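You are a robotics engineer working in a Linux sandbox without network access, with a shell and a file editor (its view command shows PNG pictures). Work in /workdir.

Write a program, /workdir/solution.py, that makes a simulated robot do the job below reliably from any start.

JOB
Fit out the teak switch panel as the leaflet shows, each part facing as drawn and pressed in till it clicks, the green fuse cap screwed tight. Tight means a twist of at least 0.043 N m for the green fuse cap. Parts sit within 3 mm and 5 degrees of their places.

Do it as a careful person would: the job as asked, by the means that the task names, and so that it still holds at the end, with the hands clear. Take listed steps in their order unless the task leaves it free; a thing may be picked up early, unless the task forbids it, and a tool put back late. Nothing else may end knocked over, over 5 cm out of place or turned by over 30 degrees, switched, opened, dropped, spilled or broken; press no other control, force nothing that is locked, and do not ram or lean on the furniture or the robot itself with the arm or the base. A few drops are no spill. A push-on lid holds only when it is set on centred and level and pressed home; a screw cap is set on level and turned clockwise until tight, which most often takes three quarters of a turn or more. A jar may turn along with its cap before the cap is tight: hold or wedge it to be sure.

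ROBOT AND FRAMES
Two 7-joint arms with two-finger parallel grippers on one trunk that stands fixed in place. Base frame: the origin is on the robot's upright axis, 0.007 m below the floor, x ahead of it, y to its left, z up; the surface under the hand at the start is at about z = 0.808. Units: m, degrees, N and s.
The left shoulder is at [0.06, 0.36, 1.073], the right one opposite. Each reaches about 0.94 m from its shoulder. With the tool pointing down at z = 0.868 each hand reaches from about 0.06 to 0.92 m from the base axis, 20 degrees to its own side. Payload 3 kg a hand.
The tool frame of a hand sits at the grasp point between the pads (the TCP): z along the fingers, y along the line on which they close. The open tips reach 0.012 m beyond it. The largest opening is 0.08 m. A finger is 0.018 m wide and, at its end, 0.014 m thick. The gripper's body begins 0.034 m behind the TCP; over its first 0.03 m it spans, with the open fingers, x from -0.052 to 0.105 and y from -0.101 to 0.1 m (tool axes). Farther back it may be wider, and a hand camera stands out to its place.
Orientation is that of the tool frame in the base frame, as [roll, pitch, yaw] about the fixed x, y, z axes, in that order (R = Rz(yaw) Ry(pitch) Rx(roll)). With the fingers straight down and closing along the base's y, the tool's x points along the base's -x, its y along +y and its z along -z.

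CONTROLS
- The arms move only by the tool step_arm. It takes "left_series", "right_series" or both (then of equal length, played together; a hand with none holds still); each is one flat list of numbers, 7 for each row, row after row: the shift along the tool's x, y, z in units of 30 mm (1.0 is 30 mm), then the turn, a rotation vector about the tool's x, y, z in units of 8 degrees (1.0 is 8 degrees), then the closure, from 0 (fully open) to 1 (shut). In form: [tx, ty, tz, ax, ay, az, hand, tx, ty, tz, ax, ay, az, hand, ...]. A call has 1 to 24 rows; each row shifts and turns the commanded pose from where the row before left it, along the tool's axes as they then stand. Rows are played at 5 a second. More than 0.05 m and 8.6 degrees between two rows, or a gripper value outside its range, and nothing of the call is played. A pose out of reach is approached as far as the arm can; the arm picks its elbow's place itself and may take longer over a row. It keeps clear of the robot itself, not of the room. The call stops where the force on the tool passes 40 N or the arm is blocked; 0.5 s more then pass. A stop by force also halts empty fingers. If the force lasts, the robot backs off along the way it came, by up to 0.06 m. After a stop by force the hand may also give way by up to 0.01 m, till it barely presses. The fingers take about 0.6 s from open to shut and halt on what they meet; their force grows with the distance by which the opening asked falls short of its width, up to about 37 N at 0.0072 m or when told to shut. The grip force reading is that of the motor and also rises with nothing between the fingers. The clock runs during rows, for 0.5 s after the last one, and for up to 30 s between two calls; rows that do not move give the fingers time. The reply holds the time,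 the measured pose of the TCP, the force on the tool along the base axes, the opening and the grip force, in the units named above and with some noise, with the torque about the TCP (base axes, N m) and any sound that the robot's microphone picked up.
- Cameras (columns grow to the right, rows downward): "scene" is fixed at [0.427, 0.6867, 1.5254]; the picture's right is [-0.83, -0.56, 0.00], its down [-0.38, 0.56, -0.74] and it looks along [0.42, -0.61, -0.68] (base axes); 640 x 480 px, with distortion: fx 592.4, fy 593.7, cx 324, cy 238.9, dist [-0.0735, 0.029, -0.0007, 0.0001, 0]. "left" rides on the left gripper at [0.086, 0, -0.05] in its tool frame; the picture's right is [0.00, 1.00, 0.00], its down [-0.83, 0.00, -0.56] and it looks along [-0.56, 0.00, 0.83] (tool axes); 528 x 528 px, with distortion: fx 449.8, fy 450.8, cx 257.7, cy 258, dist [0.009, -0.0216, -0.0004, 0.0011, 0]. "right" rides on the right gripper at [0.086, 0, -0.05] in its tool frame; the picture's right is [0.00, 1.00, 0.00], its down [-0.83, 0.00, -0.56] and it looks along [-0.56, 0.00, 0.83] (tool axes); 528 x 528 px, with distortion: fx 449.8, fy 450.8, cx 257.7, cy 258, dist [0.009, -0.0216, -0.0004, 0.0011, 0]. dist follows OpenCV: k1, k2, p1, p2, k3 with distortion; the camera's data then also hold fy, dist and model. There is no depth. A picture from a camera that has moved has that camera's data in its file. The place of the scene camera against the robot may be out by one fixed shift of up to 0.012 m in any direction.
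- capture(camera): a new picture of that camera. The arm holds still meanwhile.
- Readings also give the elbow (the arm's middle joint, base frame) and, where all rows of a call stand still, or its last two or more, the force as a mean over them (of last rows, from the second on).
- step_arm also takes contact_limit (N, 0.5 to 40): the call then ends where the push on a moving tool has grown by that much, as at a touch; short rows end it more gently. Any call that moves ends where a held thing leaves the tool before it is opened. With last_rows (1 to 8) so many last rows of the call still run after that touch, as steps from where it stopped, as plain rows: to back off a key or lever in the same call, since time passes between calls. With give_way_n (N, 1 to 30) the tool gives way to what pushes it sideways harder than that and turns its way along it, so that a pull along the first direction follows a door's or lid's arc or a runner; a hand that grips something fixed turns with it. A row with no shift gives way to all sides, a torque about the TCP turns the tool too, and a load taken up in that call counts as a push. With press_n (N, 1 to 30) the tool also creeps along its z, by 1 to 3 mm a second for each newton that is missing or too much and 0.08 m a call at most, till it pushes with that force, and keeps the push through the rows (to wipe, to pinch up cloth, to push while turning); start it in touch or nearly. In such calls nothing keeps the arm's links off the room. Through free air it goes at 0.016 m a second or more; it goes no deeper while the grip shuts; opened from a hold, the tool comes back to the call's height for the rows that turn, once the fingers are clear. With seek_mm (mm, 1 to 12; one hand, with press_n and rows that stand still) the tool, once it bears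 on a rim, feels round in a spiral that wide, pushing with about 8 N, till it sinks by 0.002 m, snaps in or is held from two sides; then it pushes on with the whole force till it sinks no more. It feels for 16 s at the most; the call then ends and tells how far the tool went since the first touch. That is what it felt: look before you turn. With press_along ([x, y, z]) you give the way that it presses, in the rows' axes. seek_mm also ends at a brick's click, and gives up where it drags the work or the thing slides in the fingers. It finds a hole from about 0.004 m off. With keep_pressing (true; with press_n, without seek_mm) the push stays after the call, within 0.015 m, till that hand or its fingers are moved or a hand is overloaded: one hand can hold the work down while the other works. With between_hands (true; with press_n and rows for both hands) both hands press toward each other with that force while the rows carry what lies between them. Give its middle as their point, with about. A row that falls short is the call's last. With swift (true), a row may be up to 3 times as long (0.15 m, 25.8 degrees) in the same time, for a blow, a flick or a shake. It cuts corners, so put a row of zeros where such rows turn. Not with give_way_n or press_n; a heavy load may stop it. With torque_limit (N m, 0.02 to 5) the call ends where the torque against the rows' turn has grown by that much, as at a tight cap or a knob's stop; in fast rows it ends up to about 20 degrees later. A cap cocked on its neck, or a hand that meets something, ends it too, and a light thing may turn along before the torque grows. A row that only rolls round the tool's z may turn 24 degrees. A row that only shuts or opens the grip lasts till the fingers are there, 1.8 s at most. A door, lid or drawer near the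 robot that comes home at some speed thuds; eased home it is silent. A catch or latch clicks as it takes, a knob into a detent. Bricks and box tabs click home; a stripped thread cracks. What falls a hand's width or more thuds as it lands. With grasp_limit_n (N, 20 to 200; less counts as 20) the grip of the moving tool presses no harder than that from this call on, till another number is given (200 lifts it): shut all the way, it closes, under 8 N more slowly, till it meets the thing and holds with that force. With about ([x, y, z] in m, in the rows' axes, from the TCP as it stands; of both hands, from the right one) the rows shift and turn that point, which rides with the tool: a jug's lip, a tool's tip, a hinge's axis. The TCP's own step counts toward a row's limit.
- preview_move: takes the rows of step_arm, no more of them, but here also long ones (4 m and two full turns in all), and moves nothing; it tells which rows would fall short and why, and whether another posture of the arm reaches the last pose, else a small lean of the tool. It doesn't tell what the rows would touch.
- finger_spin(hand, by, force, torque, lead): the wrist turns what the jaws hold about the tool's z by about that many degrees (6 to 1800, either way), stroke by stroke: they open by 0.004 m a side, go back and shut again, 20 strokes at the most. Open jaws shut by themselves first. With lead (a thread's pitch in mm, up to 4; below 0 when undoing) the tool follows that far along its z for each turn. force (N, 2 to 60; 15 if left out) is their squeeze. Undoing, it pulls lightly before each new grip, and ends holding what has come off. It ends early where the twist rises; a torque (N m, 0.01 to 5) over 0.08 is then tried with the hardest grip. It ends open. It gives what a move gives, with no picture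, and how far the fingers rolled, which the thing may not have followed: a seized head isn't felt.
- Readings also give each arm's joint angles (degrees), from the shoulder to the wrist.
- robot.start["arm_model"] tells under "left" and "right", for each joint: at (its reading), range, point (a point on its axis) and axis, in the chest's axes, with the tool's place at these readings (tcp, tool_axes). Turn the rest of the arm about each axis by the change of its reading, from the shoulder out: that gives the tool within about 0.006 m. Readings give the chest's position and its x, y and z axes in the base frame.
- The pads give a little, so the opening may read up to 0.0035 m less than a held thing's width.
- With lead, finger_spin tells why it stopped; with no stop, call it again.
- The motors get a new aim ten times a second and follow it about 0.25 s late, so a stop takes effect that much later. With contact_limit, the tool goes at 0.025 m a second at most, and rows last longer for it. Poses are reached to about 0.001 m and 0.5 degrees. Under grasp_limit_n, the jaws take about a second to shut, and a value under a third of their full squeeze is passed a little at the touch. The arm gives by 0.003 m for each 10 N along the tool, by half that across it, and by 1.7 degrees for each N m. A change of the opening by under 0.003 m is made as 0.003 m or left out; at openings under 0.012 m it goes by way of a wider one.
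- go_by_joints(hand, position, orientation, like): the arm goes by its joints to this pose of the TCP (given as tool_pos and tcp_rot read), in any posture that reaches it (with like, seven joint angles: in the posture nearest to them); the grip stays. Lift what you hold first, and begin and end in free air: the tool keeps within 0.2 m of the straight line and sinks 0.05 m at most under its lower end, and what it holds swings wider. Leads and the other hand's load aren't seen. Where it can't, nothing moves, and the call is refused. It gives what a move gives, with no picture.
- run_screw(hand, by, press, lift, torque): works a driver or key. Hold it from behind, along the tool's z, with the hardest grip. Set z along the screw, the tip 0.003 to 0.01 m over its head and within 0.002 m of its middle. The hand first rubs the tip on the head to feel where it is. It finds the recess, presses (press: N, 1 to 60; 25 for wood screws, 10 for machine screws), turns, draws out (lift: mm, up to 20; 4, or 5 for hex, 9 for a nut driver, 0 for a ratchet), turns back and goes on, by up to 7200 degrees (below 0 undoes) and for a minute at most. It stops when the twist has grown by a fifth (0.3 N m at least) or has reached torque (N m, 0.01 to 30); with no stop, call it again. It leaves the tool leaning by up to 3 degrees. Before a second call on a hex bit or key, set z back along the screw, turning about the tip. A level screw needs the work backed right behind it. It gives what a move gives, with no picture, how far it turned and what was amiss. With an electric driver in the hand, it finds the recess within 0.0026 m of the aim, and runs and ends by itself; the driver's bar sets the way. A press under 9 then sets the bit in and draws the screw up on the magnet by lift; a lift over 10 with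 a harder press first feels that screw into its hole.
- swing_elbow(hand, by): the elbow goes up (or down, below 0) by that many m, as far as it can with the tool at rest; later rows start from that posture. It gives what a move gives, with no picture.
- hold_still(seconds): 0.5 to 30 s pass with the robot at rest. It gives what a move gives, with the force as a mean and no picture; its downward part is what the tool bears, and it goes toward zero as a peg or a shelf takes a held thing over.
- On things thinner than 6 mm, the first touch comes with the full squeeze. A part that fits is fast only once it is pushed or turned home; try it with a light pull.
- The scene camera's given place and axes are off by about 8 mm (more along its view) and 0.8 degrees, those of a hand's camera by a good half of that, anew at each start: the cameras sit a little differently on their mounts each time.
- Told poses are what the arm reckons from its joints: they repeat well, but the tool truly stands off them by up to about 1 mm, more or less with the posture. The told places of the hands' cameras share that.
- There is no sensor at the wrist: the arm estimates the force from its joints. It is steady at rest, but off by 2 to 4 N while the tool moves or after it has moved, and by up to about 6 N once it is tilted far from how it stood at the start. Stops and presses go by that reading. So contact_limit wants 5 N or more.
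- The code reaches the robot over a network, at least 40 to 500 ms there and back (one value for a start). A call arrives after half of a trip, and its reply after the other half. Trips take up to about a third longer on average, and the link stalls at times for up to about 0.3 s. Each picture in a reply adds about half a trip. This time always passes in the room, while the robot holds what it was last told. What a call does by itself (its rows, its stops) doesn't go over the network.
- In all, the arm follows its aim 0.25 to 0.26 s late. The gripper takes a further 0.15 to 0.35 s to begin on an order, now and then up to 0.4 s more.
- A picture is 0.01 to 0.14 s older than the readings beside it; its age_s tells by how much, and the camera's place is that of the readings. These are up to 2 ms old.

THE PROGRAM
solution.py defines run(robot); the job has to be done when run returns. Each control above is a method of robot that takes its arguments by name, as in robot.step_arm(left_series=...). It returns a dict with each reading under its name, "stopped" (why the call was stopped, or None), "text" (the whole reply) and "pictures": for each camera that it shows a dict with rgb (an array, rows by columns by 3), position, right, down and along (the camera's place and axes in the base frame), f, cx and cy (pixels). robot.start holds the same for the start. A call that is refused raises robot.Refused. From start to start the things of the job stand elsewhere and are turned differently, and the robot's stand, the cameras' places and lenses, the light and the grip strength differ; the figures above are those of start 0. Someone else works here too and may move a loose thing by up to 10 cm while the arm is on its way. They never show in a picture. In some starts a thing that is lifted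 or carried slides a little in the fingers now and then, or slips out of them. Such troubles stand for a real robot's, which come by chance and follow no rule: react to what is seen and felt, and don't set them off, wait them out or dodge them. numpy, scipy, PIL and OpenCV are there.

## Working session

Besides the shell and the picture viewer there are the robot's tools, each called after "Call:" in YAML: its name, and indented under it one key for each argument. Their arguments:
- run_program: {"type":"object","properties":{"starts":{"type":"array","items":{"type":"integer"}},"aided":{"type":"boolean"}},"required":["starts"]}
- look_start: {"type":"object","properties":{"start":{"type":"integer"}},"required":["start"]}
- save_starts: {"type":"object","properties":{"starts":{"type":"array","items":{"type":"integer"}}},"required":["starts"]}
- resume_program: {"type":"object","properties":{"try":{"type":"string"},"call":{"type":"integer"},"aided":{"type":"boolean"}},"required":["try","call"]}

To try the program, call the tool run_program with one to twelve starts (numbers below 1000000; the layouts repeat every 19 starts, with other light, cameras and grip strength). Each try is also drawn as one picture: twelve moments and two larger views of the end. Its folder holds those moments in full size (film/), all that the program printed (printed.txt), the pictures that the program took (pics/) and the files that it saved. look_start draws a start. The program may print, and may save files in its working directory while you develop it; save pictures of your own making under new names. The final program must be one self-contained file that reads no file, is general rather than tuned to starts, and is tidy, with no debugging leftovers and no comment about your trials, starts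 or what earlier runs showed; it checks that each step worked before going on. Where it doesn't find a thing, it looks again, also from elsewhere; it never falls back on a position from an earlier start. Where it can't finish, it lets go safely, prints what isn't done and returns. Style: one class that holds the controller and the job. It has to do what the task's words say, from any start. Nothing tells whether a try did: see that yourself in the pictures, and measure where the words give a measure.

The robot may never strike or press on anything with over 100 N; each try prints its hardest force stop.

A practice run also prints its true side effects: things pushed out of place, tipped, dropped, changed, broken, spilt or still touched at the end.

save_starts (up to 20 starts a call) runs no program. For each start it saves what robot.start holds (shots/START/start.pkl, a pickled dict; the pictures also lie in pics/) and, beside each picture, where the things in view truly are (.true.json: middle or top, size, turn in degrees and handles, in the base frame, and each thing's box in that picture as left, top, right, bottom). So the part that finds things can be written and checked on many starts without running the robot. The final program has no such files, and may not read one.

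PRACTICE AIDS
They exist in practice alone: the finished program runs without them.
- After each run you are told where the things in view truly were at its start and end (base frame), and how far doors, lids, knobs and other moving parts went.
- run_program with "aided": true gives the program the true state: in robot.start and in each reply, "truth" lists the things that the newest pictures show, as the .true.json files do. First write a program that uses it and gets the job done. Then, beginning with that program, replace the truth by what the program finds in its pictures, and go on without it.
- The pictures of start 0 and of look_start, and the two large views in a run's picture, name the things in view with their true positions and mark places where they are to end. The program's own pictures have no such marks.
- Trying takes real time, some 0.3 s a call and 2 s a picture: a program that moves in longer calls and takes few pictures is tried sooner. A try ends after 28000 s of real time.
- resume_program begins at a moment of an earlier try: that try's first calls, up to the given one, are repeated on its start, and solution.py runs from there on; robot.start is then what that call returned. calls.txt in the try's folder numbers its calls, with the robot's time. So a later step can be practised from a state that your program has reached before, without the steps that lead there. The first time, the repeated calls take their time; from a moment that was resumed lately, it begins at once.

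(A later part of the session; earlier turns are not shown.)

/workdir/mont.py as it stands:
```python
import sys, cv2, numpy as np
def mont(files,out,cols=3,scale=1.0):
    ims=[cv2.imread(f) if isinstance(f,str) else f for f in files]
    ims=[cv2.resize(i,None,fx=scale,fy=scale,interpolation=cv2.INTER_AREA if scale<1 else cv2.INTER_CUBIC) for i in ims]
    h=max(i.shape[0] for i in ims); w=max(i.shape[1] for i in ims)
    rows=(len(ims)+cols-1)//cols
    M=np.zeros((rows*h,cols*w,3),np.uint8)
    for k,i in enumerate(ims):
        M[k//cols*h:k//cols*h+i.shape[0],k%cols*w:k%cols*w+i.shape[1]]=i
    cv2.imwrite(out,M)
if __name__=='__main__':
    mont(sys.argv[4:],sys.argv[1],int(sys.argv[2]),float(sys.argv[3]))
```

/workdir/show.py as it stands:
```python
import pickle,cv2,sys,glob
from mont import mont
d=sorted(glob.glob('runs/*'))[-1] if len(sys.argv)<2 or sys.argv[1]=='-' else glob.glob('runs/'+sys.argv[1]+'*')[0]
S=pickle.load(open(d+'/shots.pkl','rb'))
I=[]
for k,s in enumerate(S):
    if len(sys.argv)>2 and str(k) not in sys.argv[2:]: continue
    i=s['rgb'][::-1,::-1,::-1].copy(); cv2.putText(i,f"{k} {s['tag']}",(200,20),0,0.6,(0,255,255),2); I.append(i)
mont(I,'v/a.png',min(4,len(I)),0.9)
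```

```bash
cd /workdir; d=$(ls -d runs/* | tail -1); head -25 $d/printed.txt; tail -n +26 $d/printed.txt | cut -c1-62; python3 show.py - 1 5 6 7 8 9 10 12 15 16 18 20
```

```text
left [-0.2  0.6  0. ] [ 0.  -0.  -0.1] [1.5, -1.8, 0.6] [-0.3, -28.2, -2.5, 145.6, -1.3, 62.6, -2.0] 0.349 63 -3 []
right [ 0.1  0.  -0.1] [0. 0. 0.] [0.8, -1.3, -1.6] [25.4, 7.8, 8.5, 104.4, -1.3, 67.9, 34.3] 0.157 68 33 []
right [0.2 0.6 0.4] [ 0.05 -0.09 -0.16] [1.2, -2.1, -2.8] [21.5, 16.3, 9.0, 115.3, -5.5, 28.5, 4.8] 0.203 29 1 []
right [ 0.1  0.4 -0.2] [-0.06 -0.04  0.02] [-0.5, -1.7, -1.1] [35.5, 33.8, -1.2, 80.2, -0.1, 58.1, 75.2] 0.076 58 76 []
right [ 0.4 -0.  -0.1] [ 0.22  0.01 -0.06] [-0.2, -0.5, -0.7] [23.4, 38.0, 9.5, 73.5, -6.1, 69.0, 3.8] 0.058 69 1 []
right [ 0.2 -0.   0.2] [0.07 0.03 0.06] [-1.1, -2.1, -3.3] [10.0, 34.4, 20.4, 81.5, -12.8, 58.3, -67.2] 0.081 57 -74 []
right [0.1 0.2 0.3] [-0.18 -0.03 -0.06] [1.2, -1.8, -2.6] [-1.8, 30.4, 32.5, 100.4, -30.2, 25.6, -132.5] 0.148 22 -153 []
right [ 0.3 -0.3  0.4] [-0.04 -0.24  0.29] [-0.5, -2.9, -3.5] [-17.4, 24.3, 25.5, 105.1, -31.9, 23.1, -140.5] 0.165 20 -154 []
right [0.6 0.2 0.5] [ 0.08 -0.14 -0.07] [0.6, -0.6, -3.7] [-10.7, 19.9, 14.6, 103.2, -7.8, 45.5, -61.9] 0.153 45 -66 []
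right [ 0.3  0.7 -0.4] [-0.   -0.1  -0.06] [-1.3, -2.0, -3.4] [4.3, 40.1, 4.5, 65.1, -2.9, 74.8, 9.1] 0.040 75 8 []
right [0.5 0.7 0.1] [-0.14 -0.16  0.24] [-0.8, -3.1, -1.9] [16.3, 23.4, -3.6, 92.6, 0.1, 58.9, 73.3] 0.115 59 74 []
right [-0.   0.5  0.8] [-0.19 -0.1  -0.01] [0.2, 0.1, -4.1] [5.2, 23.7, 3.6, 87.8, 0.7, 83.3, 9.1] 0.099 83 8 []
right [0.3 0.9 0. ] [ 0.1  0.1 -0.2] [-0.9, -1.2, -2.9] [-0.7, -28.0, -2.0, 145.4, -0.9, 62.7, -1.8] 0.349 63 -3 []
left [ 0.2  0.  -0.4] [-0.09 -0.18  0.07] [0.6, -2.3, 1.2] [15.4, 11.6, 10.7, 122.1, -5.0, 26.4, 4.3] 0.232 27 1 []
left [0.1 0.3 0.1] [ 0.14 -0.11 -0.01] [0.6, -2.4, -1.6] [29.2, 27.6, 1.7, 89.8, -2.0, 54.7, 76.3] 0.105 55 76 []
left [0.3 0.6 0. ] [-0.22 -0.23  0.26] [-0.3, -1.7, 1.1] [16.9, 31.3, 11.5, 84.3, -6.5, 64.8, 4.5] 0.087 65 1 []
left [0.3 0.8 0.3] [-0.09 -0.17  0.15] [1.4, -0.7, -0.1] [3.2, 28.4, 21.7, 91.0, -11.9, 54.6, -67.2] 0.109 54 -75 []
left [ 0.5  0.5 -0. ] [ 0.1  -0.03  0.02] [-0.9, -1.2, 0.1] [-8.6, 25.1, 33.5, 108.1, -28.1, 22.4, -133.2] 0.178 20 -154 []
left [0.2 0.8 0.4] [-0.04 -0.26  0.24] [2.2, -1.8, 1.7] [-25.9, 24.8, 29.1, 105.4, -27.9, 22.1, -149.7] 0.166 20 -167 []
left [0.4 0.4 0.3] [ 0.14 -0.17  0.06] [0.7, -2.0, 1.8] [-17.2, 21.1, 15.8, 101.5, -7.0, 46.2, -69.3] 0.146 46 -74 []
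left [ 0.4  0.5 -0.1] [0.1  0.1  0.04] [-0.2, -0.8, -0.2] [-0.8, 40.3, 5.0, 64.5, -3.4, 75.4, 3.4] 0.039 75 2 []
left [ 0.2  0.7 -0.2] [-0.13 -0.23  0.03] [1.9, -1.9, 0.0] [10.1, 21.7, -2.8, 95.0, 0.6, 58.1, 66.8] 0.122 58 68 []
left [0.1 0.4 0.4] [-0.19 -0.1   0.19] [1.4, -2.4, 1.9] [-0.4, 23.6, 3.4, 87.7, -0.5, 83.7, 2.7] 0.098 84 2 []
left [ 0.  -0.2 -0.2] [ 0.  -0.3  0.1] [0.3, -1.8, 0.9] [-3.3, -28.3, 0.3, 145.8, 0.2, 62.2, -3.0] 0.349 63 -3 []
right [-0.2  0.1 -0.5] [-0.1  0.2 -0.1] [1.2, -3.1, -1.1] [16.8, 40.0, 11.4, 78.5, -8.2, 62.6, -60.5] 0.073 62 -65 []
right [ 0.  -0.1 -0.1] [-0.1  0.2 -0.2] [1.4, -3.2, -0.9] [16.
right [-0.1 -0.1 -0.2] [-0.1  0.2 -0.2] [1.4, -3.1, -0.9] [16.
right [-0.1 -0.1 -0.2] [-0.1  0.2 -0.2] [1.3, -3.2, -1.0] [16.
x
right [0.7 0.7 0.1] [-0.1  0.2 -0.1] [-0.2, -1.8, -1.3] [16.8,
right [0.4 0.7 0.1] [-0.1  0.2 -0.1] [-0.1, -1.7, -1.3] [16.8,
right [0.1 0.7 0.1] [-0.1  0.2 -0.1] [-0.1, -1.7, -1.4] [16.8,
right [0.3 0.8 0.4] [-0.1  0.2 -0.1] [0.7, -2.1, -1.1] [16.8, 
right [0.6 0.7 0.4] [-0.1  0.2 -0.1] [0.7, -2.0, -1.2] [16.8, 
right [0.9 0.7 0.4] [-0.1  0.2 -0.1] [0.6, -2.0, -1.1] [16.8, 
right [0.3 0.5 0.2] [-0.1  0.2 -0.1] [-0.9, -1.1, -1.6] [16.8,
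right [0.6 0.5 0.2] [-0.1  0.2 -0.1] [-0.9, -1.1, -1.6] [16.8,
y
right [0.6 0.2 0.2] [-0.1  0.2 -0.1] [-0.9, -1.1, -1.6] [16.8,
right [0.3 0.5 0.2] [-0.1  0.2 -0.1] [0.6, -1.8, -1.8] [16.8, 
right [0.3 0.2 0.2] [-0.1  0.2 -0.1] [0.6, -1.8, -1.8] [16.8, 
right [0.9 0.6 0.2] [-0.1  0.2 -0.1] [-1.3, -1.7, -1.3] [16.9,
right [0.9 0.9 0.2] [-0.1  0.2 -0.1] [-1.2, -1.6, -1.4] [16.9,
right [0.1 0.7 0.3] [-0.1  0.2 -0.1] [0.6, -1.8, -1.2] [16.8, 
right [0.1 1.  0.3] [-0.1  0.2 -0.1] [0.5, -1.8, -1.2] [16.8, 
right [0.6 0.2 0.2] [-0.1  0.2 -0.1] [1.7, -2.6, -2.3] [16.8, 
yaw
right [0.6 0.3 0.2] [-0.1   0.2   0.05] [1.7, -2.7, -2.4] [16.
right [0.6 0.3 0.2] [-0.1  0.2  0.2] [1.7, -2.5, -2.4] [16.8, 
right [0.6 0.3 0.2] [-0.1   0.2  -0.15] [0.7, -1.0, -1.9] [16.
right [0.6 0.3 0.2] [-0.1  0.2 -0. ] [0.7, -0.9, -2.0] [16.8, 
right [0.6 0.3 0.2] [-0.1   0.2  -0.15] [0.6, -0.9, -1.9] [16.
right [0.6 0.3 0.2] [-0.1  0.2 -0.3] [0.5, -1.0, -1.9] [16.8, 
right [0.6 0.3 0.2] [-0.1   0.2   0.05] [-0.4, -0.2, -2.2] [16
right [0.6 0.3 0.2] [-0.1  0.2 -0.1] [-0.4, -0.2, -2.2] [16.8,
```

View /workdir/v/a.png

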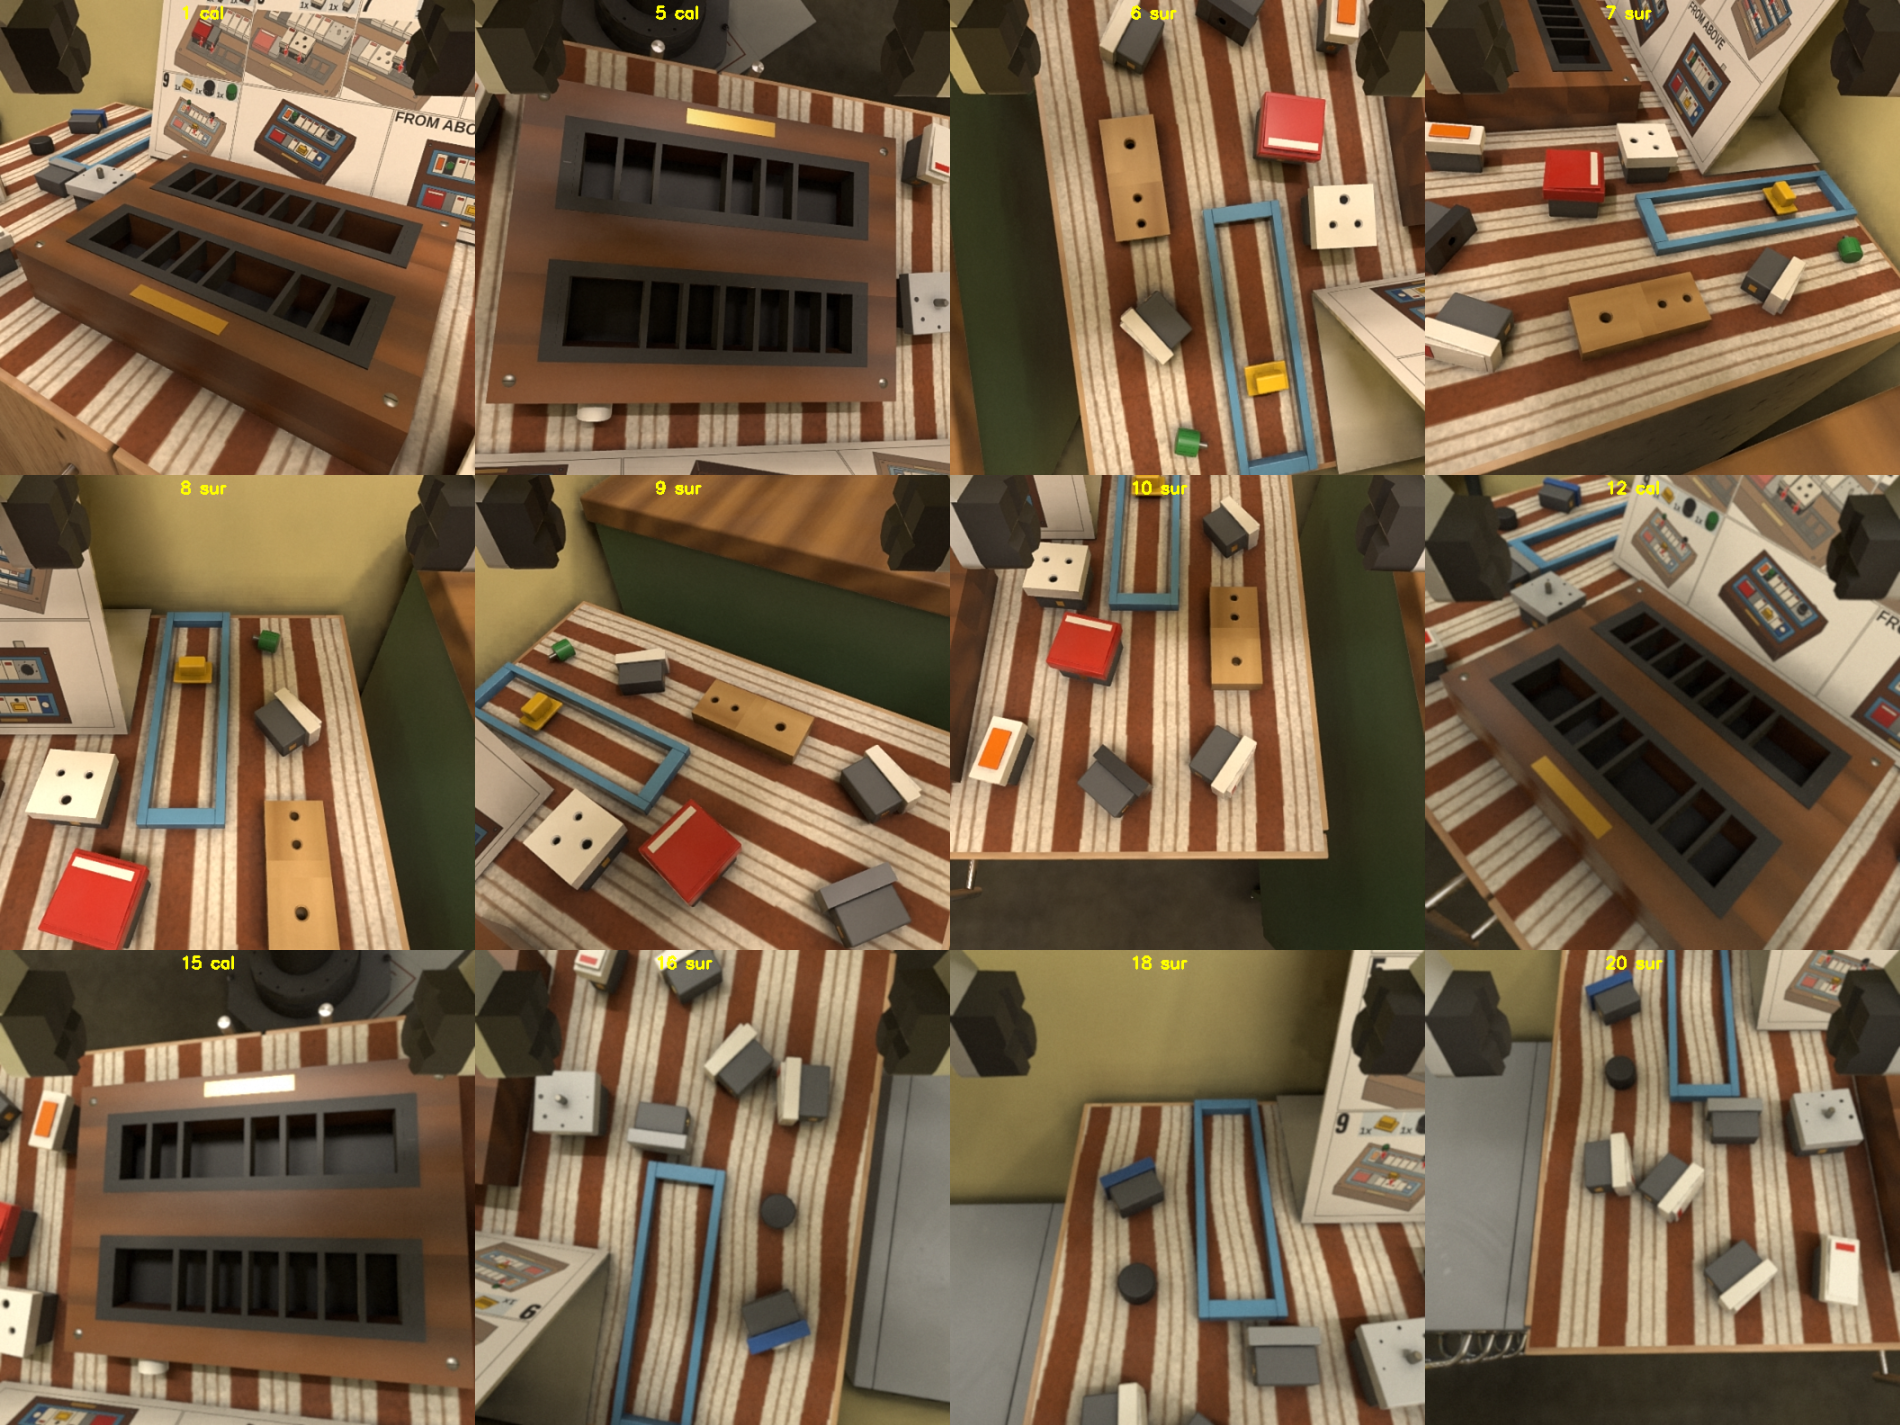

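```bash
cd /workdir && ls && wc -l src/*.py && cat src/a_geometry.py src/b_shapes.py
```

```text
ba.py
base.py
cal3.pkl
cal3z.pkl
dev.py
exp1.py
exp2.py
exp3.py
exp4.py
meas.py
mont.py
mount3.pkl
pics
runs
shots
show.py
solution.py
src
start0
v
   68 src/a_geometry.py
  159 src/b_shapes.py
  155 src/c_vision.py
   56 src/d_arm.py
  438 total
"""Fits out the teak switch panel as its leaflet shows."""
import itertools
from types import SimpleNamespace as Record

import cv2
import numpy as np
from scipy.spatial import ConvexHull
from scipy.spatial.transform import Rotation

MM = 0.001


# Rigid motions, as 4 x 4 matrices.

def shift(x=0.0, y=0.0, z=0.0):
    T = np.eye(4)
    T[:3, 3] = x, y, z
    return T


def turn(axis, degrees):
    i, j = {"x": (1, 2), "y": (2, 0), "z": (0, 1)}[axis]
    c, s = np.cos(np.radians(degrees)), np.sin(np.radians(degrees))
    T = np.eye(4)
    T[i, i], T[i, j], T[j, i], T[j, j] = c, -s, s, c
    return T


def rigid(R, p):
    T = shift(*p)
    T[:3, :3] = R
    return T


def nudge(v):
    """The motion given by a shift v[:3] and a rotation vector v[3:]."""
    return rigid(cv2.Rodrigues(np.array(v[3:], float))[0], v[:3])


def inverse(T):
    return rigid(T[:3, :3].T, -T[:3, :3].T @ T[:3, 3])


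def apply(T, points):
    return np.asarray(points) @ T[:3, :3].T + T[:3, 3]


def rotvec(R):
    return Rotation.from_matrix(R).as_rotvec()


def angle(A, B):
    cosine = (np.sum(A[:3, :3] * B[:3, :3]) - 1) / 2
    return np.degrees(np.arccos(np.clip(cosine, -1, 1)))


def distance(A, B):
    return np.linalg.norm(A[:3, 3] - B[:3, 3])


def heading(v):
    return np.degrees(np.arctan2(v[1], v[0]))


def unit(v):
    return v / (np.linalg.norm(v, axis=-1, keepdims=True) + 1e-12)


# Shapes, drawn in millimetres. A part's z points out of the panel and its x to the far side;
# its origin lies on the face that bears on the seat.

def rectangle(length, width, x=0.0, y=0.0):
    return np.array([[-1, -1], [1, -1], [1, 1], [-1, 1]]) * [length / 2, width / 2] + [x, y]


def circle(diameter, x=0.0, y=0.0):
    a = np.linspace(0, 2 * np.pi, 24 if diameter > 10 else 12, endpoint=False)
    return np.c_[np.cos(a), np.sin(a)] * diameter / 2 + [x, y]


def lifted(outline, z):
    """An outline at a height, which may be a function of x."""
    return np.c_[outline, z(outline[:, 0]) if callable(z) else np.full(len(outline), z)] * MM


def prism(paint, outline, bottom, top):
    low, high = lifted(outline, bottom), lifted(outline, top)
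    sides = [np.array([low[i - 1], low[i], high[i], high[i - 1]]) for i in range(len(low))]
    return Record(paint=paint, faces=[high, low[::-1]] + sides)


def decal(paint, outline, z):
    return Record(paint=paint, faces=[lifted(outline, z)])


def plane_of(face):
    normal = unit(np.cross(face[1] - face[0], face[2] - face[1]) / MM ** 2)
    return np.r_[normal, -normal @ face[0]]


def depth(planes, points):
    """How far points lie outside a convex solid; below zero inside."""
    return (points @ planes[:, :3].T + planes[:, 3]).max(-1)


def border_of(face):
    outward = unit(np.cross(np.roll(face, -1, 0) - face, plane_of(face)[:3]))
    return np.c_[outward, -(outward * face).sum(1)]


def spread(low, high, step):
    count = max(1, round((high - low) / step))
    return low + (np.arange(count) + 0.5) * (high - low) / count


def dots_on(face, step):
    u = unit(face[1] - face[0])
    axes = np.array([u, np.cross(plane_of(face)[:3], u)])
    flat = (face - face[0]) @ axes.T
    ranges = [spread(low, high, step) for low, high in zip(flat.min(0), flat.max(0))]
    dots = np.array(list(itertools.product(*ranges))) @ axes + face[0]
    return dots[depth(border_of(face), dots) < 0]


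def shape(*pieces, step=1.5):
    """Convex pieces and decals, sampled along their edges and over their faces."""
    solids = [p for p in pieces if len(p.faces) > 1]
    hulls = [np.array([plane_of(face) for face in p.faces]) for p in solids]
    edges, dots = [], []
    for number, piece in enumerate(pieces):
        sides = {}
        for face in piece.faces:
            normal = plane_of(face)[:3]
            for a, b in zip(face, np.roll(face, -1, 0)):
                sides.setdefault(frozenset((tuple(a), tuple(b))), [a, b]).append(normal)
            on_face = dots_on(face, step * MM * (2.5 if len(piece.faces) > 1 else 1.5))
            for (cover,) in (p.faces for p in pieces[number + 1:] if len(p.faces) == 1):
                apart = np.abs(depth(plane_of(cover)[None], on_face)) > 0.3 * MM
                on_face = on_face[apart | (depth(border_of(cover), on_face) > MM)]
            dots += [np.r_[dot, normal, number] for dot in on_face]
        for a, b, *normals in sides.values():
            for t in spread(0, 1, step * MM / np.linalg.norm(b - a)):
                edges.append(np.r_[a + t * (b - a), unit(b - a), normals[0], normals[-1], number])
    edges, dots = np.array(edges), np.array(dots)
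    for hull in hulls:
        edges = edges[depth(hull, edges[:, :3]) > -0.05 * MM]
        dots = dots[depth(hull, dots[:, :3] + 0.1 * MM * dots[:, 3:6]) > 0]
    corners = np.vstack([face for p in solids for face in p.faces[:2]])
    paints = np.array([list(PAINTS).index(p.paint) for p in pieces])
    low, high = corners.min(0), corners.max(0)
    return Record(
        hulls=hulls, corners=corners, low=low, high=high, middle=(low + high) / 2,
        radius=np.linalg.norm(high - low) / 2,
        edge=edges[:, :3], edge_way=edges[:, 3:6], edge_faces=edges[:, 6:12].reshape(-1, 2, 3),
        edge_paint=paints[edges[:, 12].astype(int)],
        dot=dots[:, :3], dot_normal=dots[:, 3:6], dot_paint=paints[dots[:, 6].astype(int)],
        dot_piece=dots[:, 6].astype(int))


def module(paint, width, *details):
    return shape(prism("body", rectangle(38, width - 4), -22, 0),
                 prism(paint, rectangle(45, width), 0, 11), *details)


def rocker(x):
    return 12.7 + x * 1.5 / 19


def dial_dot(number):
    a = np.radians(100 - 50 * number)
    return decal("hole", circle(1.6 + 0.6 * number, 18 * np.cos(a), 18 * np.sin(a)), 11)


PAINTS = dict.fromkeys(["body", "white", "grey", "silver", "black", "hole", "red", "orange", "blue", "sky",
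          "green", "yellow", "teak", "beech", "cream", "tan", "rust"])

SHAPES = {
    "pilot lamp": module("white", 22, prism("orange", rectangle(28, 14), 11, 13)),
    "fuse holder": module("black", 22, decal("hole", circle(6), 10.8)),
    "switch": module("white", 22, prism("white", rectangle(38, 19), 10, rocker),
                     decal("red", rectangle(5, 14, 14.5), rocker)),
    "blank": module("grey", 22),
    "bell push": module("blue", 22, prism("white", circle(15), 11, 14)),
    "regulator": module("silver", 45, prism("grey", circle(5), 11, 20), *map(dial_dot, range(5))),
    "main switch": module("red", 45, prism("red", rectangle(38, 42), 10, rocker),
                          decal("white", rectangle(5, 36.5, 14.5), rocker)),
    "socket": module("white", 45, decal("hole", circle(6.5, 12), 10.8),
                     decal("hole", circle(5, -5.5, 9.5), 10.8),
                     decal("hole", circle(5, -5.5, -9.5), 10.8)),
    "cover frame": shape(*(prism("sky", rectangle(7, 208, x), 0, 10) for x in (-26.5, 26.5)),
                         *(prism("sky", rectangle(46, 11.5, 0, y), 0, 10) for y in (-98.25, 98.25)),
                         step=3),
    "socket guard": shape(prism("yellow", rectangle(22, 32), 0, 3),
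                          prism("yellow", rectangle(11.5, 21.5), 3, 15.6),
                          *(prism("yellow", circle(4.2, 0, y), -8, 0) for y in (-9.5, 9.5)), step=1),
    "knob": shape(prism("black", circle(26.3), 0.3, 15.7), step=1),
    "fuse cap": shape(prism("green", circle(18.2), 0.2, 15.8), prism("grey", circle(5), -7.6, 0.2),
                      step=0.8),
}

# The leaflet: the two rows from left to right, the far row first.
ROWS = {42.5: ["pilot lamp", "fuse holder", "switch", "switch", "switch", "switch", "regulator"],
        -42.5: ["main switch", "blank", "switch", "socket", "switch", "bell push"]}
WIDE = ("regulator", "main switch", "socket")
NARROW = ("pilot lamp", "fuse holder", "switch", "blank", "bell push")
PITCH = 23
PANEL_HEIGHT = 45.7 * MM


def slots():
    """Each module's name and the middle and width of its slot, in the leaflet's order."""
    for x, names in ROWS.items():
        y = 4 * PITCH
        for name in names:
            width = PITCH * (2 if name in WIDE else 1)
            yield name, x, y - width / 2, width - 4
            y -= width


PANEL = shape(prism("teak", rectangle(185, 250), -45.7, -0.6),
              decal("yellow", rectangle(10, 60, -83), -0.4),
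              *(decal("body", rectangle(56, 204, x), 0) for x in ROWS),
              *(decal("hole", rectangle(38.8, width, x, y), 0) for _, x, y, width in slots()), step=3)
BLOCK = shape(prism("beech", rectangle(100, 40, 30), -13, 0), decal("hole", circle(7), 0),
              decal("hole", circle(6, 40.5), 0), decal("hole", circle(6, 59.5), 0), step=2)
```

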